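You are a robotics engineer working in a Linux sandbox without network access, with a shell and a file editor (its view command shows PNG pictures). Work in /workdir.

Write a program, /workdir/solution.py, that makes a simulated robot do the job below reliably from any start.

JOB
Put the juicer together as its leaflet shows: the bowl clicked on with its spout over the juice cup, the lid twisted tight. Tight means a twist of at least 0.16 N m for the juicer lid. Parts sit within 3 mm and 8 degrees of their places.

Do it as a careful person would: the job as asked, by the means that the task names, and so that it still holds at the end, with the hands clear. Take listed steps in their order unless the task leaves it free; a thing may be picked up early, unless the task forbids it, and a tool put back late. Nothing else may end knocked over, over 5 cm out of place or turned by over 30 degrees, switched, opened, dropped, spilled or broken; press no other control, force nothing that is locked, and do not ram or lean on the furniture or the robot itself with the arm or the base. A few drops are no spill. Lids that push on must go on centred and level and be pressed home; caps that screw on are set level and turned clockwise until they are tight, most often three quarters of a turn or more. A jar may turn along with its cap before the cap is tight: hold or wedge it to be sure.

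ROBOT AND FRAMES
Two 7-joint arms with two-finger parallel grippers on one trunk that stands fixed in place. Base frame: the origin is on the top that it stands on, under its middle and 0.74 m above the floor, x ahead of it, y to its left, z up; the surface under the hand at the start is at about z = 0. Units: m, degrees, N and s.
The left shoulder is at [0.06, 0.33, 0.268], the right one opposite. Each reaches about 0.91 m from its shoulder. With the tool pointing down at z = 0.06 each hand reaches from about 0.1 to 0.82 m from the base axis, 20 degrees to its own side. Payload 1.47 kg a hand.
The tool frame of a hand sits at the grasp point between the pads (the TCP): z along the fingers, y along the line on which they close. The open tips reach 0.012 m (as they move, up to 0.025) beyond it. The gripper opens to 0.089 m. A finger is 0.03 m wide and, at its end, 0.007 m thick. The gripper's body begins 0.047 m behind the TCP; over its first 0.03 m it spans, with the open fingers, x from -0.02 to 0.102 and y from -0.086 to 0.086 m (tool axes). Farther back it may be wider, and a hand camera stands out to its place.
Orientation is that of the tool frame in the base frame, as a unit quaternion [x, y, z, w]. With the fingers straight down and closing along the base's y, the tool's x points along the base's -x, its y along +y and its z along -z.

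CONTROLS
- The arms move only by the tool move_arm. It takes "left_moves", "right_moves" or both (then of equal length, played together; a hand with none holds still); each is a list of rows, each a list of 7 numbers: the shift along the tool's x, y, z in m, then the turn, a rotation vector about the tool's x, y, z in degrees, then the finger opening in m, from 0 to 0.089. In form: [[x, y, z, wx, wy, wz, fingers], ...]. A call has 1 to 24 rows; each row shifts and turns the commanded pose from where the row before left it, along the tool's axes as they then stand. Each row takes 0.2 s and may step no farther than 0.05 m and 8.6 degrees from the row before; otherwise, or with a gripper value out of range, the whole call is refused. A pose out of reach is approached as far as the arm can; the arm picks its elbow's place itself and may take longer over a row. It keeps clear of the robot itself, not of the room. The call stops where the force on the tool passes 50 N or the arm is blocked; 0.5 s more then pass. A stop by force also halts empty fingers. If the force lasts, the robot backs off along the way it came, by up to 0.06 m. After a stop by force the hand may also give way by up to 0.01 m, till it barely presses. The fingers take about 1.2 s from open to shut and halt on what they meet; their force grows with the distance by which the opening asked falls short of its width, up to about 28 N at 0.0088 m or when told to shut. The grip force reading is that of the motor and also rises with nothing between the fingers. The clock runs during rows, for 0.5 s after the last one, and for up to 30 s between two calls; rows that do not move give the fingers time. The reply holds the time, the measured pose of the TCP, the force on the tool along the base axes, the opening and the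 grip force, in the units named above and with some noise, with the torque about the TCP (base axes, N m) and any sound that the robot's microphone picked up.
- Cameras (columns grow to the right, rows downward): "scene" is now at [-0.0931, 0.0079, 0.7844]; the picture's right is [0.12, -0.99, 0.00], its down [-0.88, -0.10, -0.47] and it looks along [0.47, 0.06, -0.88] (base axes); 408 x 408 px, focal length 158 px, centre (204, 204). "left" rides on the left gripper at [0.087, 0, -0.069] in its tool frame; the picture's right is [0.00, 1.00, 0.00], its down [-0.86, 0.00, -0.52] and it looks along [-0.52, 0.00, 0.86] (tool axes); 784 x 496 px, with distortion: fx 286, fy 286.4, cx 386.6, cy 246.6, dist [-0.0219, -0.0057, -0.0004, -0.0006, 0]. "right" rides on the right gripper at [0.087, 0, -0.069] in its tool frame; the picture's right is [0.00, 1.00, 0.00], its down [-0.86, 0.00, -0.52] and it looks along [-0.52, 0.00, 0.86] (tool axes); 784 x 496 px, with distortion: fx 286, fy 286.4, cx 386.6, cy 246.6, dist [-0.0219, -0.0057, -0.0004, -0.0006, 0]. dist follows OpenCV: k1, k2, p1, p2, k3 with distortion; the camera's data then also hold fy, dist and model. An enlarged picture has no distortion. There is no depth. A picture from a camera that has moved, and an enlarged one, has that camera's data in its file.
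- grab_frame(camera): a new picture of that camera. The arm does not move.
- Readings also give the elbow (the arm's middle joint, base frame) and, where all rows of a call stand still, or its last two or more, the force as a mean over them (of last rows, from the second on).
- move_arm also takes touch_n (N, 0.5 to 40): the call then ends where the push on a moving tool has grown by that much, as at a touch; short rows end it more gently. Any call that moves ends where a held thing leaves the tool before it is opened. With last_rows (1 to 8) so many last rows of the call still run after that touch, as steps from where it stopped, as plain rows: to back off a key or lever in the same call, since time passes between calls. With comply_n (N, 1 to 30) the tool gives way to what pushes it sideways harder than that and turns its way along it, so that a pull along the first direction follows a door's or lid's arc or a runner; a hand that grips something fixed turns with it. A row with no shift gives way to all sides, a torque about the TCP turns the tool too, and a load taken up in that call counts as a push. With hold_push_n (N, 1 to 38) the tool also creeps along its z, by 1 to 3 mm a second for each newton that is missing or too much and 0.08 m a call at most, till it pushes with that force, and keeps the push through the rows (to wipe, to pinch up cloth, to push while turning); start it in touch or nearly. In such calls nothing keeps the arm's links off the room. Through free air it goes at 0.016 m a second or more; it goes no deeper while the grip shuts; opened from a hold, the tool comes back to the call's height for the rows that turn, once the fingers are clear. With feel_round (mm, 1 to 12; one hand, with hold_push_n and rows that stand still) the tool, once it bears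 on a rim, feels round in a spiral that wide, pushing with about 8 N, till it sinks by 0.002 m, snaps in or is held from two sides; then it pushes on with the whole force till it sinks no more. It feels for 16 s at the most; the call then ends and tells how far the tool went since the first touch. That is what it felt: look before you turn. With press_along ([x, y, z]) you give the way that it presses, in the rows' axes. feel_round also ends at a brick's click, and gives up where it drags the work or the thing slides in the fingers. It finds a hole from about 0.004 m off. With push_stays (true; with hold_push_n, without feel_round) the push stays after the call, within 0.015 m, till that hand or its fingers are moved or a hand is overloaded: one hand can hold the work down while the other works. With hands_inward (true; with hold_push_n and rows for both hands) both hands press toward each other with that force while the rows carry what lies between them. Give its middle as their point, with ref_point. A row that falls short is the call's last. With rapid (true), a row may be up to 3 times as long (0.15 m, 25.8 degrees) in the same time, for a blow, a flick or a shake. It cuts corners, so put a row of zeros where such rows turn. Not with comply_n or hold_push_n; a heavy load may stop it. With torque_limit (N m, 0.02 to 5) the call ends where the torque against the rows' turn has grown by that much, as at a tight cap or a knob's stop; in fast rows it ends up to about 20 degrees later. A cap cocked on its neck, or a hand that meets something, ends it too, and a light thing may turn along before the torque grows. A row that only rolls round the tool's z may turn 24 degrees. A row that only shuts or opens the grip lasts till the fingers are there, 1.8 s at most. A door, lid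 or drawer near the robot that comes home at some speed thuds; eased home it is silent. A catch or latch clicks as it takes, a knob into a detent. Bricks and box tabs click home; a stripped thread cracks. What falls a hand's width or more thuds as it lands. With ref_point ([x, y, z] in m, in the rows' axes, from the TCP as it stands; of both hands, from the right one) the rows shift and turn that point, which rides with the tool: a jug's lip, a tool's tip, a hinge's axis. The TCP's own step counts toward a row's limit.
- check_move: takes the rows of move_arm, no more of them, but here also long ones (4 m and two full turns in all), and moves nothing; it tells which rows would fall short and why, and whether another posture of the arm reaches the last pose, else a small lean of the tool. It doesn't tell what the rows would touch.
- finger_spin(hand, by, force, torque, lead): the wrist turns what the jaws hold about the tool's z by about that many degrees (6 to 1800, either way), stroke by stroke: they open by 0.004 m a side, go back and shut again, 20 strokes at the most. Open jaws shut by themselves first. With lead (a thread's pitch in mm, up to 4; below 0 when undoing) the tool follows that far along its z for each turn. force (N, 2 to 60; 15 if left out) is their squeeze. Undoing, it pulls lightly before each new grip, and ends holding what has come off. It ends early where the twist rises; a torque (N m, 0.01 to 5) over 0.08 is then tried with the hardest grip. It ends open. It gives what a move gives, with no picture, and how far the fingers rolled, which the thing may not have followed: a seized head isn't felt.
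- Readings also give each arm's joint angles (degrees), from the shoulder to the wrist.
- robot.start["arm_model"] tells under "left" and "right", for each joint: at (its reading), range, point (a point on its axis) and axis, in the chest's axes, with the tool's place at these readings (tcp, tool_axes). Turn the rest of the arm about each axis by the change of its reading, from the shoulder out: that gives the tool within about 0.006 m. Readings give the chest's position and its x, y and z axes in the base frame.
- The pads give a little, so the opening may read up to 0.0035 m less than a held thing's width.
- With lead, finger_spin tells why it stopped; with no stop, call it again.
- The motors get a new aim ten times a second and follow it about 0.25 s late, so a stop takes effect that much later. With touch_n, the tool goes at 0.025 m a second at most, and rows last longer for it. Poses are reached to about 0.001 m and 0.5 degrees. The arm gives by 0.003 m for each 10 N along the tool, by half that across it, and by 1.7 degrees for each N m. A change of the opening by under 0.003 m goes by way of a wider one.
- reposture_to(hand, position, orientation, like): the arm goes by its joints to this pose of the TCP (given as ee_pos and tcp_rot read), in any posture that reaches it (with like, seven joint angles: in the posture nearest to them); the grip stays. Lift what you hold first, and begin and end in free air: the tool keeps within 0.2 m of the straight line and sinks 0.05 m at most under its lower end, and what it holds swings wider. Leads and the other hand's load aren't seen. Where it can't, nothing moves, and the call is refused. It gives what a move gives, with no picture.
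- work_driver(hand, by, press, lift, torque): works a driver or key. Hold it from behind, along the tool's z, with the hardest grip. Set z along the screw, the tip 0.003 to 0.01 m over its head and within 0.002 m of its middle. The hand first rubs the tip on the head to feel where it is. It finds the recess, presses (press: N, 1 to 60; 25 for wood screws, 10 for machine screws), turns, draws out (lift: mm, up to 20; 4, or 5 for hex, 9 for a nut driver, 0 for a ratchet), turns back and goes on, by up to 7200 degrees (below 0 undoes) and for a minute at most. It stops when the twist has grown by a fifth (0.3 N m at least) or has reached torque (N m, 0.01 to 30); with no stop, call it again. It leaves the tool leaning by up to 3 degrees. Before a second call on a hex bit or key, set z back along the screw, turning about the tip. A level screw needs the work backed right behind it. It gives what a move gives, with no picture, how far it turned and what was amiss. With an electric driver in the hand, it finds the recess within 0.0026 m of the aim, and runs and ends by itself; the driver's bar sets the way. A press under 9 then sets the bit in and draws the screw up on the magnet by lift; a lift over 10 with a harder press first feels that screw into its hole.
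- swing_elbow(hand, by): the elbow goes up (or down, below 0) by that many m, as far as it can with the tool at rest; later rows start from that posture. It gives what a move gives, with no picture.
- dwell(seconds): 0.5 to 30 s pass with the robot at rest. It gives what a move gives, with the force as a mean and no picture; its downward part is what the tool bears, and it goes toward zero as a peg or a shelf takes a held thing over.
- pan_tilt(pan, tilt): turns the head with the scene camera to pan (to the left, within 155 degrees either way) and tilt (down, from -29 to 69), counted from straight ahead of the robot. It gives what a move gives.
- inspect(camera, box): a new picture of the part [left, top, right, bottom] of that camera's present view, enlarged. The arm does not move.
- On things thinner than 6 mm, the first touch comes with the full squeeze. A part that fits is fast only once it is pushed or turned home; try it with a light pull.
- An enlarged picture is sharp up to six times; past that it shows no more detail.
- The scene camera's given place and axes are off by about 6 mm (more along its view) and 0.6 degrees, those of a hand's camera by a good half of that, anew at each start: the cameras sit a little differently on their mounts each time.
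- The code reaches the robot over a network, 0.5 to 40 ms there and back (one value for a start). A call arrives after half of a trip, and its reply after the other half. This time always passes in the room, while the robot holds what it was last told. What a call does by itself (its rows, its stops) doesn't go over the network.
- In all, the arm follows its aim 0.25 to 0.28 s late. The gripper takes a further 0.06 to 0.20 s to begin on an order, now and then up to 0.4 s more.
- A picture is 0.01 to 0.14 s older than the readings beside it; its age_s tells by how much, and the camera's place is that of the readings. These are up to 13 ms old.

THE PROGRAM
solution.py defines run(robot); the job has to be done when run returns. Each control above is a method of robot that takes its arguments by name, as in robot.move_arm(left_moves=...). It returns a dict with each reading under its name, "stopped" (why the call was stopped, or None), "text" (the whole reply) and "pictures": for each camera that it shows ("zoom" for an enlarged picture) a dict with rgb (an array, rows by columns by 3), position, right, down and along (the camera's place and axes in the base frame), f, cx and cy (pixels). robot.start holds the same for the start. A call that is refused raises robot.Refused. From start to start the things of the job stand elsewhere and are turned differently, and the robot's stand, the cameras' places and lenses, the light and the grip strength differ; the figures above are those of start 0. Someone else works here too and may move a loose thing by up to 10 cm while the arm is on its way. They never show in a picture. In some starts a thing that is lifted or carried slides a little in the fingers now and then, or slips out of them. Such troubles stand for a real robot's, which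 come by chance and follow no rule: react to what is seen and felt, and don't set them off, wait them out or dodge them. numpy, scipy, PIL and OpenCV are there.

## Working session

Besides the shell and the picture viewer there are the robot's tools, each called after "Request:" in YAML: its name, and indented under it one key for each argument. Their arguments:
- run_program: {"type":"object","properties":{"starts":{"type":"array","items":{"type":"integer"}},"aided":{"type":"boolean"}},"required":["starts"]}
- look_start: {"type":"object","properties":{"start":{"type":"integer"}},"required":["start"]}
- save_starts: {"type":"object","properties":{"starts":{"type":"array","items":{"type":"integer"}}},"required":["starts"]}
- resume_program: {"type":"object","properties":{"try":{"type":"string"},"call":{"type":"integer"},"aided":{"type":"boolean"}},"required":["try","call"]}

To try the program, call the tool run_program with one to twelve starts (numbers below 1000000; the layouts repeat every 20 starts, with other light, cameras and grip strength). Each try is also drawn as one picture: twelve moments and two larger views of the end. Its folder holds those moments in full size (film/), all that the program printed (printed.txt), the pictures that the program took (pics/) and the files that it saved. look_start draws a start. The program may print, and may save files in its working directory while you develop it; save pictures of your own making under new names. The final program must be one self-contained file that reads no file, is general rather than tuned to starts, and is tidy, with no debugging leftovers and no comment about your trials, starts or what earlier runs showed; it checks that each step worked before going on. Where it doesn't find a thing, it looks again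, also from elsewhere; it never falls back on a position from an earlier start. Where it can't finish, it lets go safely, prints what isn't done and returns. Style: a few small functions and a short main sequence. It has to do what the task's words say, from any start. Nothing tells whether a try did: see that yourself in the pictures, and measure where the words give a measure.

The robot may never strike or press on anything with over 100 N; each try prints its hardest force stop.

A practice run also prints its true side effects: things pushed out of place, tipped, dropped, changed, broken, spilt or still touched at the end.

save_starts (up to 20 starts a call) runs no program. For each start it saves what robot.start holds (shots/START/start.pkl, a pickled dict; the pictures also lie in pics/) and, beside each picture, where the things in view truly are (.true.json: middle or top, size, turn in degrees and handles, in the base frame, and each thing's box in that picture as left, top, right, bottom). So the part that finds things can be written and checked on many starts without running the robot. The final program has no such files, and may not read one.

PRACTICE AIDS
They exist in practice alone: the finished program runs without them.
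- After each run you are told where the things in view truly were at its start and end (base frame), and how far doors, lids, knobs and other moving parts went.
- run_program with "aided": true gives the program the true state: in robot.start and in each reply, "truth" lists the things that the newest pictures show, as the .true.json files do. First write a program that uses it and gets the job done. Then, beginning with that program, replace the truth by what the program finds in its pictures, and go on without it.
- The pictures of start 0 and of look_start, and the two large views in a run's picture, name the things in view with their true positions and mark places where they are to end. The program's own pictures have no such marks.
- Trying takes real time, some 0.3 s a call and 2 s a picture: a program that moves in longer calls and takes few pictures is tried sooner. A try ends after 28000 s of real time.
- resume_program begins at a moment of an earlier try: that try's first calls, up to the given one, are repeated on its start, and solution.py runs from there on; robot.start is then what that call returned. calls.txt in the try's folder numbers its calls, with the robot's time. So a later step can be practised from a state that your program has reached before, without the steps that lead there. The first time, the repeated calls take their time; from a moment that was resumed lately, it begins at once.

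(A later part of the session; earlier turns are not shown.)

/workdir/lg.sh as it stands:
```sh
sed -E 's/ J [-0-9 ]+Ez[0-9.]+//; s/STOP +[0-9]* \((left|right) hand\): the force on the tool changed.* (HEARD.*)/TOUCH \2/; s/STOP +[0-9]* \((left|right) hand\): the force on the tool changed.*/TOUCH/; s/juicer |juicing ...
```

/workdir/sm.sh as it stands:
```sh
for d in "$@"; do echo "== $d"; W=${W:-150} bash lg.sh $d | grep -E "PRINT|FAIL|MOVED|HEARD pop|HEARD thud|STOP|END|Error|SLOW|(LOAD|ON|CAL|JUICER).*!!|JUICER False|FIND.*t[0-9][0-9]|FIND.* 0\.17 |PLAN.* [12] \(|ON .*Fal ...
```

```bash
cd /workdir; N=14 bash sm.sh runs/034_start* | grep -vE "SLOW|FIND" | cut -c1-150; for d in runs/034_start*; do grep END $d/log.txt; done
```

```text
== runs/034_start50
PRINT the cup has slid in the fingers; trying again
END  cup 1.6/-0 t0 bowl 0.7/-0 t0 dy-1 cage 1.2/-0 t0 ieve 2.0/-0 t0 uger 0.3/-0 t0  lid 0.3/1 t0 sher 1.2/1 t0
== runs/034_start53
PRINT the fingers met something at the sieve; trying again
  ON sieve ('(10.2 8.8 5.2 y-0 t10.0)', 'd(2.4 -1.6 -0.4) Tt11', False) [0.6] 0.83 6
  ON sieve ('(5.2 4.6 3.7 y0 t7.2)', 'd(3.6 -1.7 0.4) !! Tt6', False) [0.73] 0.74 6
  ON sieve ('(-1.5 0.2 0.5 y0 t0.9)', 'd(3.9 -1.7 0.5) !! Tt0', True) [0.88] 0.88 6
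END  cup 2.1/0 t0 bowl 1.2/0 t0 dy2 cage 0.5/0 t0 ieve 2.3/0 t0 uger 0.5/0 t0  lid 0.5/0 t0 sher 0.9/0 t0
== runs/034_start54
PRINT the fingers met something at the bowl; trying again
  ON sieve ('(-14.9 -0.5 5.7 y0 t11.0)', 'd(1.5 -1.3 0.0) Tt11', False) [0.61] 0.82 6
  ON sieve ('(0.8 -1.0 1.0 y0 t1.9)', 'd(3.6 0.5 1.0) !! Tt0', True) [0.69] 0.79 6
END  cup 0.9/-0 t0 bowl 0.9/-0 t0 dy0 cage 0.9/-0 t0 ieve 1.9/-0 t0 uger 0.7/-0 t0  lid 0.4/1 t0 sher 0.7/1 t0
== runs/034_start55
  ON sieve ('(15.1 4.7 6.6 y-0 t12.6)', 'd(-0.7 2.0 -0.4) Tt14', False) [0.6] 0.82 6
  ON sieve ('(10.9 3.7 3.9 y0 t7.4)', 'd(0.7 0.1 -0.5) Tt9', False) [0.83] 0.83 6
215 366s l press (279.5 145.9 258.9 y-91 t0.7) F [2.0, 1.5, 3.3] Tz -0.03 w46.3  HEARD pop
END  cup 1.4/0 t0 bowl 1.7/0 t0 dy-1 cage 0.6/0 t0 ieve 1.6/0 t0 uger 0.6/0 t0  lid 0.6/0 t0 sher 0.6/0 t0
== runs/034_start56
  ON sieve ('(6.5 -15.9 6.8 y-0 t13.2)', 'd(0.9 -0.4 -0.3) Tt12', False) [0.69] 0.81 6
  ON sieve ('(-2.7 2.2 1.4 y0 t2.6)', 'd(3.1 -2.1 1.3) !! Tt0', True) [0.74] 0.82 6
206 364s l press (334.7 85.6 238.8 y-98 t0.5) F [-2.2, 0.8, 5.0] Tz -0.04 w46.4  HEARD pop
  FAIL sight the pusher is not where it was [0.18, 0.26, 0.5] 0.5
PRINT the pusher is not where it was; trying again
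END  cup 0.9/0 t0 bowl 1.6/0 t0 dy-1 cage 0.8/0 t0 ieve 2.2/0 t0 uger 0.6/0 t0  lid 0.7/1 t0 sher 0.7/1 t0
== runs/034_start57
  MOVED cage [0.44, 0.539, 0.042] [0.328, 0.45, 0.042] 0
  MOVED lid [0.436, 0.409, 0.041] [0.391, 0.336, 0.041] 0
  MOVED left tray [0.341, 0.473, 0.006] [0.276, 0.342, 0.006] 0
  MOVED leaflet [0.546, 0.1, 0.133] [0.549, 0.081, 0.133] 0
PRINT the left hand did not get through; trying again
PLAN pusher left 1 (597.5 442.5 0.5 y167 t0.0) lean 40
PRINT the pusher needs another grip; trying again
PLAN pusher left 1 (212.6 159.5 22.4 y94 t85.0) lean 50
== runs/034_start58
END  cup 0.5/0 t0 bowl 1.0/0 t0 dy0 cage 1.1/0 t0 ieve 2.1/0 t0 uger 0.1/0 t0  lid 0.1/0 t0 sher 1.1/0 t0
== runs/034_start59
END  cup 0.8/0 t0 bowl 0.7/0 t0 dy-1 cage 0.9/0 t0 ieve 1.9/0 t0 uger 0.1/0 t0  lid 0.1/0 t0 sher 0.1/0 t0
== runs/034_start64
  ON bowl False [0.74] 0.87 3
  ON sieve ('(3.0 -16.8 6.6 y-0 t12.6)', 'd(1.7 -0.7 -0.4) Tt13', False) [0.61] 0.8 6
END  cup 0.7/0 t0 bowl 1.4/0 t0 dy1 cage 1.2/0 t0 ieve 1.3/0 t0 uger 0.4/0 t0  lid 0.4/1 t0 sher 0.6/1 t0
== runs/034_start67
  ON sieve ('(-0.2 -18.1 7.5 y-0 t14.6)', 'd(-1.2 -0.4 0.2) Tt13', False) [0.6] 0.75 6
  ON sieve ('(0.8 -16.0 5.9 y-0 t11.4)', 'd(0.3 -0.2 -0.9) Tt12', False) [0.71] 0.73 6
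  ON sieve ('(0.1 -14.3 4.8 y-0 t9.3)', 'd(0.9 -0.7 -0.7) Tt11', False) [0.88] 0.88 6
  ON sieve ('(-0.7 -14.2 5.1 y-0 t9.8)', 'd(-0.2 -1.1 -0.5) Tt10', False) [0.66] 0.72 6
199 341s l  (203.6 143.1 221.1 y119 t10.1) F [0.0, 0.1, -2.6] Tz 0.01 w12.2  HEARD pop
  JUICER False d(4.4 -0.8 0.0) dy-4.7 !! Tt0 0.36 3
PRINT the is not where it was; trying again
  LOAD sieve (267.7 342.8 28.4 y170 t1.9) d(2.4 0.6 -2.6) !! Tt5 0.69 53 slid 3.4
  JUICER False d(4.4 -0.8 0.0) dy-4.7 !! Tt0 0.38 3
PRINT the is not where it was; trying again
== runs/034_start69
  ON sieve ('(9.4 12.7 6.0 y0 t11.6)', 'd(1.4 -1.3 -0.8) Tt12', False) [0.59] 0.83 6
END  cup 1.9/0 t0 bowl 0.7/0 t0 dy1 cage 0.8/0 t0 ieve 0.8/0 t0 uger 0.8/0 t0  lid 0.4/0 t0 sher 0.8/0 t0
== runs/034_start72
  ON sieve ('(14.2 5.6 6.0 y-0 t11.5)', 'd(1.4 0.0 0.2) Tt11', False) [0.73] 0.77 6
  ON sieve ('(-1.9 -1.1 1.2 y0 t2.2)', 'd(2.8 -0.5 1.1) !! Tt0', True) [0.71] 0.8 6
END  cup 0.7/-0 t0 bowl 1.3/-0 t0 dy0 cage 1.2/-0 t0 ieve 1.2/-0 t0 uger 0.5/-0 t0  lid 0.5/1 t0 sher 1.0/1 t0
END  cup 1.6/-0 t0 bowl 0.7/-0 t0 dy-1 cage 1.2/-0 t0 ieve 2.0/-0 t0 uger 0.3/-0 t0  lid 0.3/1 t0 sher 1.2/1 t0
END  cup 2.1/0 t0 bowl 1.2/0 t0 dy2 cage 0.5/0 t0 ieve 2.3/0 t0 uger 0.5/0 t0  lid 0.5/0 t0 sher 0.9/0 t0
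END  cup 0.9/-0 t0 bowl 0.9/-0 t0 dy0 cage 0.9/-0 t0 ieve 1.9/-0 t0 uger 0.7/-0 t0  lid 0.4/1 t0 sher 0.7/1 t0
END  cup 1.4/0 t0 bowl 1.7/0 t0 dy-1 cage 0.6/0 t0 ieve 1.6/0 t0 uger 0.6/0 t0  lid 0.6/0 t0 sher 0.6/0 t0
END  cup 0.9/0 t0 bowl 1.6/0 t0 dy-1 cage 0.8/0 t0 ieve 2.2/0 t0 uger 0.6/0 t0  lid 0.7/1 t0 sher 0.7/1 t0
END  cup 0.9/0 t0 bowl 0.9/0 t0 dy-1 cage 1.3/0 t0 ieve 1.3/0 t0 uger 0.4/0 t0  lid 0.4/0 t0 sher 1.2/0 t0
END  cup 0.5/0 t0 bowl 1.0/0 t0 dy0 cage 1.1/0 t0 ieve 2.1/0 t0 uger 0.1/0 t0  lid 0.1/0 t0 sher 1.1/0 t0
END  cup 0.8/0 t0 bowl 0.7/0 t0 dy-1 cage 0.9/0 t0 ieve 1.9/0 t0 uger 0.1/0 t0  lid 0.1/0 t0 sher 0.1/0 t0
END  cup 0.7/0 t0 bowl 1.4/0 t0 dy1 cage 1.2/0 t0 ieve 1.3/0 t0 uger 0.4/0 t0  lid 0.4/1 t0 sher 0.6/1 t0
END  cup 0.5/0 t0 bowl 25.7/-43 t33 dy65 cage 30.1/-7 t33 ieve 32.0/-5 t33 uger 578.2/-104 t0  lid 332.3/-169 t0 sher 340.3/-183 t0
END  cup 1.9/0 t0 bowl 0.7/0 t0 dy1 cage 0.8/0 t0 ieve 0.8/0 t0 uger 0.8/0 t0  lid 0.4/0 t0 sher 0.8/0 t0
END  cup 0.7/-0 t0 bowl 1.3/-0 t0 dy0 cage 1.2/-0 t0 ieve 1.2/-0 t0 uger 0.5/-0 t0  lid 0.5/1 t0 sher 1.0/1 t0
```

```bash
cd /workdir && W=165 bash lg.sh runs/034_start67 | awk '/PLAN bowl/{f=1} f' | grep -vE "FIND|SLOW" | head -105
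```

```text
PLAN bowl right 0 (317.2 -266.9 2.8 y-163 t0.0) lean 0
82 154s r pick>travel (354.8 -240.2 157.0 y127 t0.4) F [-0.5, -0.1, -0.4] Tz 0.0 w30.9  
  SIGHT bowl (317.3 -268.1 2.3 y-165 t0.0) d(0.4 -0.2 -1.7) dy-0.4 Tt0 0.79 7
84 156s r pick (358.0 -239.9 157.1 y125 t0.3) F [-0.3, 0.2, -0.3] Tz -0.05 w30.9  
85 157s r pick (358.9 -238.5 123.9 y125 t0.4) F [0.2, -0.6, 0.4] Tz 0.0 w30.9  
86 159s r pick (358.0 -238.4 86.6 y124 t0.1) F [-0.7, 0.2, -0.6] Tz 0.03 w30.9  
87 161s r pick>fingers (358.0 -238.4 86.5 y124 t0.0) F [-0.8, -1.7, 0.3] Tz 0.01 w4.8  
88 161s r  (358.2 -237.5 105.8 y124 t0.3) F [0.2, 0.2, -0.7] Tz 0.03 w4.8  
  LOAD bowl (317.1 -264.7 21.7 y-168 t0.4) d(-0.3 0.0 -0.3) dy-1.3 Tt1 0.72 53 slid 1.4
90 164s r lower>size_up>travel (358.4 -236.0 112.6 y124 t0.3) F [1.1, 1.1, -2.0] Tz 0.0 w4.8  
91 169s r lower>size_up>travel (231.5 20.9 184.0 y-80 t0.5) F [1.0, -0.4, -1.6] Tz -0.02 w4.8  
92 171s r lower>size_up>travel (218.7 167.0 243.9 y-18 t0.5) F [0.0, 0.5, -1.6] Tz 0.01 w4.8  
  JUICER True d(-0.3 0.0 0.0) dy0.2 Tt0 0.84 3
94 175s r lower>travel (146.9 83.6 248.5 y-18 t0.5) F [0.3, 0.7, -1.1] Tz 0.0 w4.8  
  LOAD bowl (162.7 129.9 164.2 y49 t0.4) d(-0.4 -1.1 0.2) dy-1.1 Tt1 0.85 12 slid 1.0
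96 177s r lower (147.6 84.1 221.1 y-17 t0.0) F [-0.6, 0.3, -1.8] Tz -0.01 w4.8  
  LOAD bowl (164.0 130.3 136.8 y49 t0.1) d(0.9 -1.1 -1.2) dy-1.7 Tt0 0.84 53 slid 0.4
98 179s r lower (147.5 85.0 218.9 y-17 t0.0) F [0.0, -0.6, -2.6] Tz 0.0 w4.8  
99 181s r lower (148.6 84.7 206.3 y-17 t0.0) F [0.5, 0.0, -1.8] Tz 0.02 w4.8  
100 183s r lower (147.4 84.3 184.7 y-18 t0.2) F [2.3, 0.1, -1.7] Tz -0.07 w5.1  
101 185s r press (147.9 84.3 183.5 y-18 t0.3) F [-0.5, -1.0, 3.2] Tz -0.05 w5.1  
102 186s r click>press (148.2 84.0 182.8 y-18 t0.2) F [0.9, -5.1, 8.2] Tz 0.0 w5.1  HEARD snap
103 188s r let_go>fingers (148.2 84.1 182.8 y-18 t0.2) F [0.0, 0.0, -0.8] Tz -0.02 w10.9  
104 189s r let_go>fingers (148.2 84.0 182.7 y-18 t0.2) F [0.6, -0.5, 0.7] Tz -0.01 w22.0  
105 190s r let_go (147.6 82.1 236.5 y-18 t0.3) F [0.4, -0.4, 0.7] Tz 0.01 w22.0  
  ON bowl ('(0.7 -1.5 -1.7 y0 t0.2)', 'd(0.7 -0.9 -1.7) dy-1.7 Tt0', True) [0.84] 0.84 3
PRINT the bowl is in place
107 196s r plan>make_way>park>travel (429.1 -296.5 422.2 y180 t8.0) F [-0.2, 1.0, 0.1] Tz 0.01 w22.0  
108 197s r plan>make_way>park>travel (431.0 -300.3 420.1 y-180 t8.0) F [-0.4, -0.4, -0.8] Tz 0.02 w22.0  
PLAN cage left 0 (428.8 500.3 12.2 y-152 t1.1) lean 0
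110 199s l pick>travel (422.8 452.7 165.6 y168 t1.1) F [-0.8, 0.4, -0.5] Tz 0.01 w30.8  
  SIGHT cage (423.9 498.5 1.9 y-155 t0.0) d(-2.1 -0.5 -2.1) !! Tt0 0.89 5
112 201s l pick (412.3 454.6 159.5 y165 t0.1) F [-0.4, -0.9, 0.3] Tz -0.01 w30.8  
113 202s l pick (411.2 456.9 126.2 y165 t0.2) F [0.6, -0.4, 0.7] Tz 0.0 w30.8  
114 205s l pick (413.2 455.2 87.8 y165 t0.5) F [-0.1, -0.5, 0.0] Tz -0.01 w30.8  
115 206s l pick>fingers (413.2 455.2 87.7 y165 t0.3) F [-0.8, 0.6, 0.7] Tz 0.02 w5.6  
116 207s l  (413.5 455.6 108.0 y165 t0.5) F [0.4, -0.1, -0.2] Tz 0.06 w5.6  
  LOAD cage (425.1 500.6 24.9 y-155 t1.2) d(-0.1 -0.1 -0.1) Tt1 0.83 53 slid 3.3
118 213s l lower>size_up>travel (220.4 172.5 298.2 y89 t0.7) F [0.6, 0.1, -0.7] Tz 0.0 w5.6  
  JUICER True d(-0.4 0.0 0.0) dy0.3 Tt0 0.81 3
120 216s l lower>travel (119.6 130.5 296.8 y90 t0.4) F [-0.4, 0.0, 0.1] Tz 0.01 w5.6  
  LOAD cage (165.0 130.7 212.5 y128 t0.3) d(-0.2 0.7 -0.5) Tt0 0.84 53 slid 0.6
122 218s l lower (118.8 130.0 277.3 y90 t0.5) F [0.5, 0.5, -0.1] Tz -0.02 w5.6  
  LOAD cage (164.2 130.8 192.9 y130 t0.2) d(0.1 -0.2 -1.1) Tt0 0.82 53 slid 0.2
124 220s l lower (118.9 130.9 274.6 y90 t0.5) F [-0.1, 0.9, -0.2] Tz -0.01 w5.6  
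125 222s l lower (117.2 130.2 267.7 y90 t0.7) F [-0.9, -0.3, -0.7] Tz -0.01 w5.6 TOUCH
126 223s l lower (118.6 131.7 273.5 y90 t0.9) F [0.3, 0.4, 0.0] Tz 0.03 w5.6  
127 225s l lower (117.5 130.7 262.6 y90 t0.7) F [0.6, 1.0, 0.1] Tz 0.02 w6.1  
128 230s l lower (117.8 130.9 209.8 y90 t0.8) F [1.1, -0.2, 1.0] Tz 0.0 w6.1 TOUCH
129 231s l let_go>fingers (117.4 131.8 210.1 y90 t0.8) F [-0.1, 0.1, -0.2] Tz 0.02 w12.0  
130 232s l let_go>fingers (117.4 131.8 210.1 y90 t0.8) F [-0.7, 0.7, 0.3] Tz -0.02 w22.0  
131 234s l let_go (117.3 130.8 270.7 y90 t0.8) F [0.0, -0.2, -0.1] Tz -0.02 w22.0  
  JUICER True d(-0.2 0.4 0.0) dy0.3 Tt0 0.81 3
  ON cage ('(-0.0 -0.3 -0.3 y-0 t0.0)', 'd(-0.5 0.1 -0.3) Tt0', True) [0.61] 0.93 6
PRINT the cage is in place
133 238s l plan>make_way>park>travel (428.3 457.0 421.0 y-180 t8.0) F [-0.1, 0.7, -0.4] Tz 0.01 w22.0  
134 239s l plan>make_way>park>travel>lift_elbow (428.1 457.2 420.6 y180 t8.1) F [-1.0, 0.3, 0.7] Tz 0.0 w22.0  
PLAN sieve right 0 (319.6 -425.2 2.1 y-85 t0.0) lean 0
136 242s r pick>travel (358.7 -435.6 161.8 y-105 t0.5) F [0.6, -0.4, 1.1] Tz -0.01 w30.8  
  SIGHT sieve (320.7 -427.5 2.5 y-86 t0.0) d(0.7 -0.5 -1.5) Tt0 0.94 4
138 243s r pick (360.2 -438.3 161.9 y-106 t0.3) F [0.2, -0.4, -0.3] Tz 0.02 w30.8  
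139 245s r pick (360.2 -439.1 126.1 y-106 t0.2) F [-0.2, -0.6, 0.3] Tz -0.01 w30.8  
140 247s r pick (362.0 -438.5 92.4 y-106 t0.2) F [-1.2, 0.3, -1.0] Tz 0.0 w30.8  
141 249s r pick>fingers (361.9 -438.5 92.5 y-106 t0.1) F [-0.1, 0.4, 1.0] Tz -0.04 w6.2  
142 250s r  (362.6 -438.9 111.8 y-106 t0.2) F [0.2, -0.3, -0.5] Tz 0.0 w6.2  
  LOAD sieve (325.3 -429.3 21.2 y-85 t1.2) d(0.5 -0.1 -1.8) Tt1 0.92 3 slid 2.2
144 251s r lower>size_up>travel (363.3 -439.6 118.8 y-106 t0.2) F [-0.5, 0.5, 0.4] Tz -0.02 w6.2  
145 257s r lower>size_up>travel (241.7 -21.7 281.1 y-127 t1.1) F [-0.2, 0.3, -0.9] Tz -0.01 w6.2  
146 258s r lower>size_up>travel (240.0 7.4 305.2 y-131 t1.3) F [-0.6, -0.2, -1.1] Tz 0.01 w6.2  
  JUICER True d(0.8 0.4 0.0) dy0.3 Tt0 0.75 3
148 261s r lower>travel (195.3 104.9 306.3 y-131 t1.2) F [0.8, -0.5, -0.7] Tz 0.02 w6.2  
  LOAD sieve (165.1 130.4 216.8 y-111 t0.4) d(0.8 -0.5 -1.2) Tt0 0.86 6 slid 1.1
150 263s r lower (197.0 105.2 282.4 y-130 t1.5) F [-0.2, 0.9, -0.3] Tz 0.0 w6.2  
  LOAD sieve (166.0 131.3 193.1 y-111 t0.1) d(1.0 -0.7 -0.9) Tt0 0.9 3 slid 0.6
152 265s r lower (195.4 105.3 279.3 y-130 t1.5) F [-0.7, -0.5, -1.6] Tz -0.01 w6.2  
153 267s r lower (193.9 106.0 268.8 y-130 t1.6) F [-0.3, 0.8, -0.6] Tz -0.01 w6.2  
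154 272s r lower (194.8 105.2 209.9 y-130 t1.5) F [0.2, 0.5, 0.7] Tz 0.02 w6.2 TOUCH
155 272s r let_go>fingers (194.4 105.5 210.4 y-130 t1.6) F [-1.6, 0.6, 1.7] Tz 0.02 w11.7  
156 274s r let_go>fingers (194.4 105.6 210.1 y-130 t1.6) F [-0.5, 0.7, 3.6] Tz -0.04 w21.7  
157 275s r let_go (194.8 102.7 269.9 y-130 t1.6) F [-0.3, -0.1, 0.2] Tz 0.0 w21.7  
  JUICER True d(0.3 -0.5 0.0) dy0.3 Tt0 0.75 3
  ON sieve ('(-0.2 -18.1 7.5 y-0 t14.6)', 'd(-1.2 -0.4 0.2) Tt13', False) [0.6] 0.75 6
159 280s r check>nudge>travel (163.6 131.1 249.8 y-39 t0.3) F [1.2, -0.4, 0.1] Tz -0.01 w0.0  
160 280s r check>nudge>travel (163.4 129.0 230.6 y-40 t0.3) F [-0.4, -0.2, 0.4] Tz 0.0 w0.0  
161 284s r check>nudge (164.2 130.7 167.6 y-40 t0.3) F [0.6, -0.8, 0.3] Tz 0.02 w0.0  
162 285s r check>nudge (155.7 137.9 166.0 y-40 t0.2) F [-0.3, -0.1, 0.3] Tz 0.03 w0.0  
163 286s r check>nudge (163.9 129.9 165.6 y-39 t0.5) F [0.2, -0.8, 0.2] Tz -0.03 w0.0  
164 287s r check>nudge (163.2 133.7 230.3 y-39 t0.0) F [-0.4, -0.5, 0.0] Tz 0.04 w30.8  
  JUICER True d(0.8 -0.5 0.0) dy0.3 Tt0 0.73 3
  ON sieve ('(0.8 -16.0 5.9 y-0 t11.4)', 'd(0.3 -0.2 -0.9) Tt12', False) [0.71] 0.73 6
166 290s r check>nudge>travel (164.2 132.5 247.9 y-39 t0.1) F [0.6, 0.5, 0.1] Tz -0.01 w0.1  
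167 291s r check>nudge>travel (165.6 129.0 248.8 y-43 t0.1) F [-0.4, -0.1, -0.1] Tz -0.01 w0.1  
168 292s r check>nudge>travel (164.3 129.4 227.2 y-43 t0.1) F [-1.0, 0.2, -0.6] Tz 0.02 w0.1  
169 295s r check>nudge (162.9 128.5 166.5 y-43 t0.1) F [-0.1, 0.1, -0.8] Tz 0.0 w0.1  
170 296s r check>nudge (154.5 137.1 167.3 y-43 t0.1) F [-0.7, -0.1, -0.1] Tz 0.01 w0.1  
171 297s r check>nudge (164.0 129.5 165.8 y-43 t0.1) F [0.1, 0.3, 0.0] Tz -0.03 w0.1  
172 298s r check>nudge (167.8 132.1 228.3 y-43 t0.1) F [0.5, -0.7, -0.2] Tz 0.0 w30.6  
  JUICER True d(1.1 -0.7 0.0) dy0.3 Tt0 0.71 3
  ON sieve ('(0.1 -14.3 4.8 y-0 t9.3)', 'd(0.9 -0.7 -0.7) Tt11', False) [0.88] 0.88 6
174 301s r check>nudge>travel (166.8 132.1 248.3 y-43 t0.1) F [-0.7, 0.0, 1.3] Tz 0.01 w0.0  
175 302s r check>nudge>travel (163.0 129.5 248.9 y-44 t0.1) F [0.4, -0.2, -0.4] Tz 0.04 w0.0  
176 302s r check>nudge>travel (163.7 128.9 227.5 y-44 t0.1) F [-0.1, -0.1, -0.6] Tz 0.0 w0.0  
177 306s r check>nudge (161.9 129.2 166.0 y-44 t0.1) F [-0.4, -0.5, -0.3] Tz -0.03 w0.0  
178 307s r check>nudge (153.9 136.8 168.0 y-44 t0.1) F [0.4, -0.3, 0.7] Tz 0.01 w0.0  
179 308s r check>nudge (165.9 130.4 165.7 y-44 t0.1) F [-0.5, 0.0, -0.3] Tz 0.0 w0.0  
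```

```bash
cd /workdir && W=165 bash lg.sh runs/034_start67 | awk '/^180 /{f=1} f' | grep -vE "FIND|SLOW" | head -48
```

```text
180 309s r check>nudge (165.7 130.7 225.7 y-44 t0.0) F [-0.2, 0.1, -0.3] Tz 0.01 w30.9  
  JUICER True d(0.4 -1.3 0.0) dy0.3 Tt0 0.72 3
  ON sieve ('(-0.7 -14.2 5.1 y-0 t9.8)', 'd(-0.2 -1.1 -0.5) Tt10', False) [0.66] 0.72 6
182 312s r check>nudge>travel (165.8 129.4 251.8 y-44 t0.1) F [0.0, -0.2, 0.1] Tz 0.02 w0.1  
183 313s r check>nudge>travel (163.6 130.9 247.8 y-49 t0.1) F [-0.2, -0.4, 0.4] Tz 0.01 w0.1  
184 313s r check>nudge>travel (161.9 129.8 228.0 y-49 t0.4) F [0.1, 0.6, 1.2] Tz 0.02 w0.1  
185 316s r check>nudge (161.6 130.2 165.2 y-49 t0.3) F [-0.6, 0.2, -1.1] Tz -0.02 w0.1  
186 318s r check>nudge (154.9 137.8 164.8 y-49 t0.3) F [0.7, 1.0, -0.3] Tz -0.02 w0.1  
187 319s r check>nudge (163.8 129.3 167.0 y-49 t0.2) F [0.3, 0.4, -0.2] Tz 0.02 w0.1  
188 320s r check>nudge (163.8 127.2 229.0 y-49 t0.2) F [0.0, -0.1, -0.4] Tz -0.03 w31.0  
189 321s r plan>make_way>park>travel (164.3 127.2 244.9 y-49 t0.2) F [0.2, -0.2, -0.3] Tz -0.01 w31.0  
190 325s r plan>make_way>park>travel (432.4 -298.4 423.0 y-180 t8.1) F [0.2, -0.3, -0.1] Tz 0.0 w31.0  
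191 326s r plan>make_way>park>travel (429.8 -299.7 419.8 y-180 t7.6) F [-0.4, 0.0, -0.4] Tz 0.04 w31.0  
PLAN sieve left 0 (174.2 119.9 109.1 y49 t9.8) lean 10
193 329s l pick>travel (196.7 150.1 265.6 y119 t2.5) F [-0.6, -0.7, 0.0] Tz 0.02 w31.0  
  SIGHT sieve (168.1 121.8 109.5 y49 t0.0) d(-0.9 -4.2 0.5) !! Tt9 0.67 4
195 331s l pick (208.9 132.6 270.0 y119 t9.6) F [-0.3, 0.3, -0.4] Tz 0.0 w31.0  
196 333s l pick (207.3 138.3 235.4 y119 t9.6) F [-0.4, 0.4, -0.3] Tz 0.01 w31.0  
197 335s l pick (202.2 141.1 199.9 y119 t10.1) F [0.1, 0.3, 0.0] Tz 0.0 w31.0  
198 340s l pick>fingers (202.7 143.5 200.9 y118 t10.4) F [0.5, 10.1, 6.7] Tz -0.74 w13.1  
199 341s l  (203.6 143.1 221.1 y119 t10.1) F [0.0, 0.1, -2.6] Tz 0.01 w12.2  HEARD pop
  LOAD sieve (164.6 120.9 131.0 y47 t2.2) d(0.8 -1.1 -2.0) Tt5 0.68 53 slid 4.4
201 344s l lower>size_up>travel (202.9 145.0 301.7 y119 t10.1) F [-0.4, 0.0, -2.9] Tz 0.01 w12.2  
202 347s l lower>size_up>travel (195.4 277.5 308.3 y151 t10.9) F [-0.6, 0.0, -2.1] Tz -0.02 w12.2  
  JUICER False d(4.4 -0.8 0.0) dy-4.7 !! Tt0 0.36 3
PRINT the is not where it was; trying again
204 353s l rest_load>put_down>travel (228.4 362.2 120.9 y-119 t11.0) F [0.4, -1.0, -3.1] Tz 0.0 w12.2  
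  LOAD sieve (267.7 342.8 28.4 y170 t1.9) d(2.4 0.6 -2.6) !! Tt5 0.69 53 slid 3.4
206 355s l rest_load>put_down (229.9 365.0 113.1 y-118 t12.1) F [0.2, -0.8, -2.8] Tz 0.02 w12.2  
207 357s l rest_load>put_down (229.6 365.0 103.8 y-118 t11.9) F [-0.4, -0.4, 0.1] Tz -0.03 w12.2 TOUCH
208 358s l let_go>fingers (229.6 365.0 103.5 y-118 t12.2) F [-0.1, 0.6, -0.4] Tz 0.03 w12.2  
209 359s l let_go>fingers (229.6 365.0 103.5 y-118 t12.2) F [-0.4, -0.1, 0.0] Tz 0.04 w21.7  
210 360s l let_go (237.8 375.1 162.8 y-118 t12.2) F [-0.1, 0.4, 0.3] Tz -0.01 w21.7  
211 363s l survey>overview>park>travel (431.9 461.1 419.2 y180 t7.6) F [0.5, 0.2, -0.5] Tz 0.03 w21.7  
    EXAM bowl 0.21 (449.9 629.6 98.2 y52 t0.0) d(183.4 289.1 94.2) dy-127.9 !! Tt0
PLAN sieve left 0 (267.3 345.3 10.7 y170 t0.9) lean 0
218 370s l pick>travel (245.6 309.0 169.7 y150 t0.8) F [-0.9, 0.3, 0.2] Tz 0.0 w31.2  
  SIGHT sieve (264.5 339.5 8.3 y170 t0.0) d(-0.5 -1.5 0.3) Tt0 0.79 4
220 371s l pick (243.7 304.1 167.3 y150 t0.2) F [-0.7, -0.4, 1.0] Tz 0.04 w31.2  
221 373s l pick (242.8 304.9 133.1 y150 t0.3) F [-0.9, 0.9, 0.1] Tz 0.0 w31.2  
222 375s l pick (243.9 304.3 97.0 y150 t0.2) F [0.3, -0.4, 1.7] Tz -0.02 w31.2  
223 381s l pick>fingers (244.1 304.3 96.6 y150 t0.2) F [-0.6, 0.1, -0.5] Tz -0.02 w12.0  
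224 381s l  (244.6 304.7 115.9 y150 t0.4) F [0.4, -0.7, -2.7] Tz 0.01 w12.0  
  LOAD sieve (266.8 341.3 27.5 y170 t0.4) d(-0.0 -1.0 0.5) Tt0 0.75 53 slid 3.3
226 387s l lower>size_up>travel (221.2 174.4 304.5 y89 t0.9) F [0.3, -0.1, -2.3] Tz 0.01 w12.0  
  JUICER False d(4.4 -0.8 0.0) dy-4.7 !! Tt0 0.38 3
PRINT the is not where it was; trying again
228 391s l rest_load>put_down>travel (243.7 308.4 117.5 y150 t0.6) F [0.4, 0.1, -2.0] Tz 0.01 w12.0  
```

```bash
cd /workdir && W=200 bash lg.sh runs/034_start57 | awk '/CAL right/{f=1} /the cup is in/{f=0} f' | grep -vE "FIND|SLOW" | head -24; sed -n '/PLAN juice cup/,+8p' runs/034_start57/log.txt | cut -c1-220; grep -E "^(4[0-9]|5[0-9]) " runs/034_start57/calls.txt | cut -c1-150 | head -20
```

```text
  CAL right [ 2.32  0.67  1.57  0.13 -0.5  -0.33] d(0.9 -0.5 0.0) dy0.0 Tt0
47 112s r plan>make_way>park>travel (429.6 -300.4 417.9 y180 t7.8) F [-0.1, -0.2, -0.6] Tz 0.03 w88.6  
PLAN cup left 0 (281.5 408.6 1.9 y24 t0.0) lean 10
49 114s l pick>travel (296.0 418.1 145.0 y-146 t10.3) F [-0.9, -0.7, 0.1] Tz 0.01 w78.1  
50 116s l pick>travel>lift_elbow (296.3 418.1 145.0 y-146 t10.2) F [-0.2, -0.1, 1.1] Tz 0.0 w78.1  
51 116s l pick>travel (295.3 417.4 135.5 y-146 t10.1) F [1.0, -0.2, -0.4] Tz -0.02 w78.1  
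  SIGHT cup (285.0 409.9 3.7 y24 t0.0) d(-0.0 -0.1 -0.3) Tt0 0.93 5
53 118s l pick (298.5 419.1 137.3 y-146 t10.1) F [-0.7, 0.5, -0.3] Tz 0.01 w78.1  
54 120s l pick (293.0 414.9 102.7 y-146 t10.1) F [0.3, -0.5, 0.0] Tz 0.01 w78.1  
55 122s l pick (286.3 411.9 66.5 y-146 t10.2) F [-1.0, 0.4, 0.1] Tz 0.01 w78.1  
56 124s l pick>fingers (286.3 411.9 66.7 y-146 t10.1) F [-0.7, -0.1, 0.6] Tz -0.03 w53.5  
57 124s l  (285.4 410.9 85.8 y-146 t10.1) F [-0.1, -0.1, -0.8] Tz 0.01 w53.5  
  LOAD cup (283.5 409.7 22.6 y24 t0.0) d(0.5 -0.4 -0.4) Tt0 0.92 3 slid 1.6
59 126s l lower>size_up>travel (284.8 410.8 90.6 y-146 t10.2) F [0.5, -0.4, 0.0] Tz 0.02 w53.5  
  MOVED cage [0.44, 0.539, 0.042] [0.328, 0.45, 0.042] 0
  MOVED lid [0.436, 0.409, 0.041] [0.391, 0.336, 0.041] 0
  MOVED left tray [0.341, 0.473, 0.006] [0.276, 0.342, 0.006] 0
  MOVED leaflet [0.546, 0.1, 0.133] [0.549, 0.081, 0.133] 0
60 129s l lower>size_up>travel (194.2 156.8 152.4 y-157 t9.6) F [0.1, 0.2, 0.6] Tz 0.0 w42.7 STOP  15 (left hand): the held thing left the tool; the commanded pose is now the measured one 
PRINT the left hand did not get through; trying again
61 132s l rest_load>put_down>travel (223.2 204.8 93.8 y140 t9.6) F [-0.1, -0.9, 3.9] Tz 0.02 w0.2  
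62 134s l let_go>fingers (222.8 205.6 92.6 y140 t9.8) F [0.3, -0.6, -0.7] Tz 0.01 w59.0  
63 135s l let_go>fingers (222.8 205.7 92.5 y140 t9.8) F [-0.2, -0.2, -0.3] Tz 0.03 w68.9  
64 136s l let_go (229.7 198.3 151.2 y140 t9.8) F [-0.3, -0.4, -0.1] Tz 0.01 w68.9  
PLAN juice cup left 0 (281.5 408.6 1.9 y24 t0.0) lean 10
49 114s l pick>travel (296.0 418.1 145.0 y-146 t10.3) F [-0.9, -0.7, 0.1] Tz 0.01 w78.1 J 7 -33 -28 157 -14 64 24 Ez0.54  
50 116s l pick>travel>lift_elbow (296.3 418.1 145.0 y-146 t10.2) F [-0.2, -0.1, 1.1] Tz 0.0 w78.1 J 2 -32 -23 157 -11 63 22 Ez0.54  
51 116s l pick>travel (295.3 417.4 135.5 y-146 t10.1) F [1.0, -0.2, -0.4] Tz -0.02 w78.1 J 2 -31 -24 158 -11 61 22 Ez0.54  
  SIGHT juice cup (285.0 409.9 3.7 y24 t0.0) d(-0.0 -0.1 -0.3) Tt0 0.93 5
53 118s l pick (298.5 419.1 137.3 y-146 t10.1) F [-0.7, 0.5, -0.3] Tz 0.01 w78.1 J 2 -31 -24 157 -11 61 22 Ez0.55  
54 120s l pick (293.0 414.9 102.7 y-146 t10.1) F [0.3, -0.5, 0.0] Tz 0.01 w78.1 J 2 -27 -25 162 -11 54 21 Ez0.55  
55 122s l pick (286.3 411.9 66.5 y-146 t10.2) F [-1.0, 0.4, 0.1] Tz 0.01 w78.1 J 2 -22 -26 165 -11 45 20 Ez0.56  
56 124s l pick>fingers (286.3 411.9 66.7 y-146 t10.1) F [-0.7, -0.1, 0.6] Tz -0.03 w53.5 J 2 -22 -26 165 -11 45 20 Ez0.56  
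PLAN juice cup left 0 (242.4 208.0 1.5 y29 t0.0) lean 10
74 153s l pick>travel (252.6 195.7 149.8 y129 t10.1) F [-0.4, 0.7, -0.3] Tz -0.03 w77.6 J 44 -35 -7 160 -7 65 -9 Ez0.54  
75 154s l pick>travel (252.2 195.8 134.7 y129 t10.0) F [0.6, 0.5, 0.4] Tz -0.03 w77.6 J 44 -33 -7 161 -7 62 -9 Ez0.54  
  SIGHT juice cup (242.2 206.4 3.5 y29 t0.0) d(0.2 0.4 -0.5) Tt0 0.94 5
77 155s l pick (252.5 193.9 136.6 y129 t10.0) F [0.9, 0.1, 0.5] Tz 0.0 w77.6 J 44 -33 -7 161 -7 62 -8 Ez0.54  
78 157s l pick (246.5 200.4 102.1 y129 t10.0) F [-0.7, -0.7, -0.5] Tz -0.01 w77.6 J 43 -30 -7 166 -7 55 -8 Ez0.55  
79 159s l pick (243.9 203.1 68.5 y129 t10.0) F [0.6, 0.4, -0.5] Tz 0.0 w77.6 J 43 -25 -7 168 -8 46 -8 Ez0.55  
80 160s l pick>fingers (244.0 203.5 68.3 y129 t9.6) F [1.0, -0.3, 0.6] Tz 0.01 w54.2 J 43 -25 -8 169 -8 46 -9 Ez0.55  
81 162s l  (243.7 204.3 88.4 y129 t9.7) F [0.2, 0.9, -0.8] Tz 0.04 w54.2 J 44 -29 -9 168 -9 51 -8 Ez0.55  
40 85.0 s inspect
41 89.1 s move_arm
42 90.4 s move_arm
43 90.5 s inspect
44 92.6 s move_arm
45 95.9 s move_arm
46 96.0 s inspect
47 112.3 s move_arm
48 112.3 s check_move
49 114.5 s move_arm
50 115.7 s swing_elbow
51 116.4 s move_arm
52 116.4 s inspect
53 117.6 s move_arm
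54 119.5 s move_arm
55 121.5 s move_arm
56 123.5 s move_arm
57 124.3 s move_arm
58 124.3 s inspect
59 125.6 s move_arm
```

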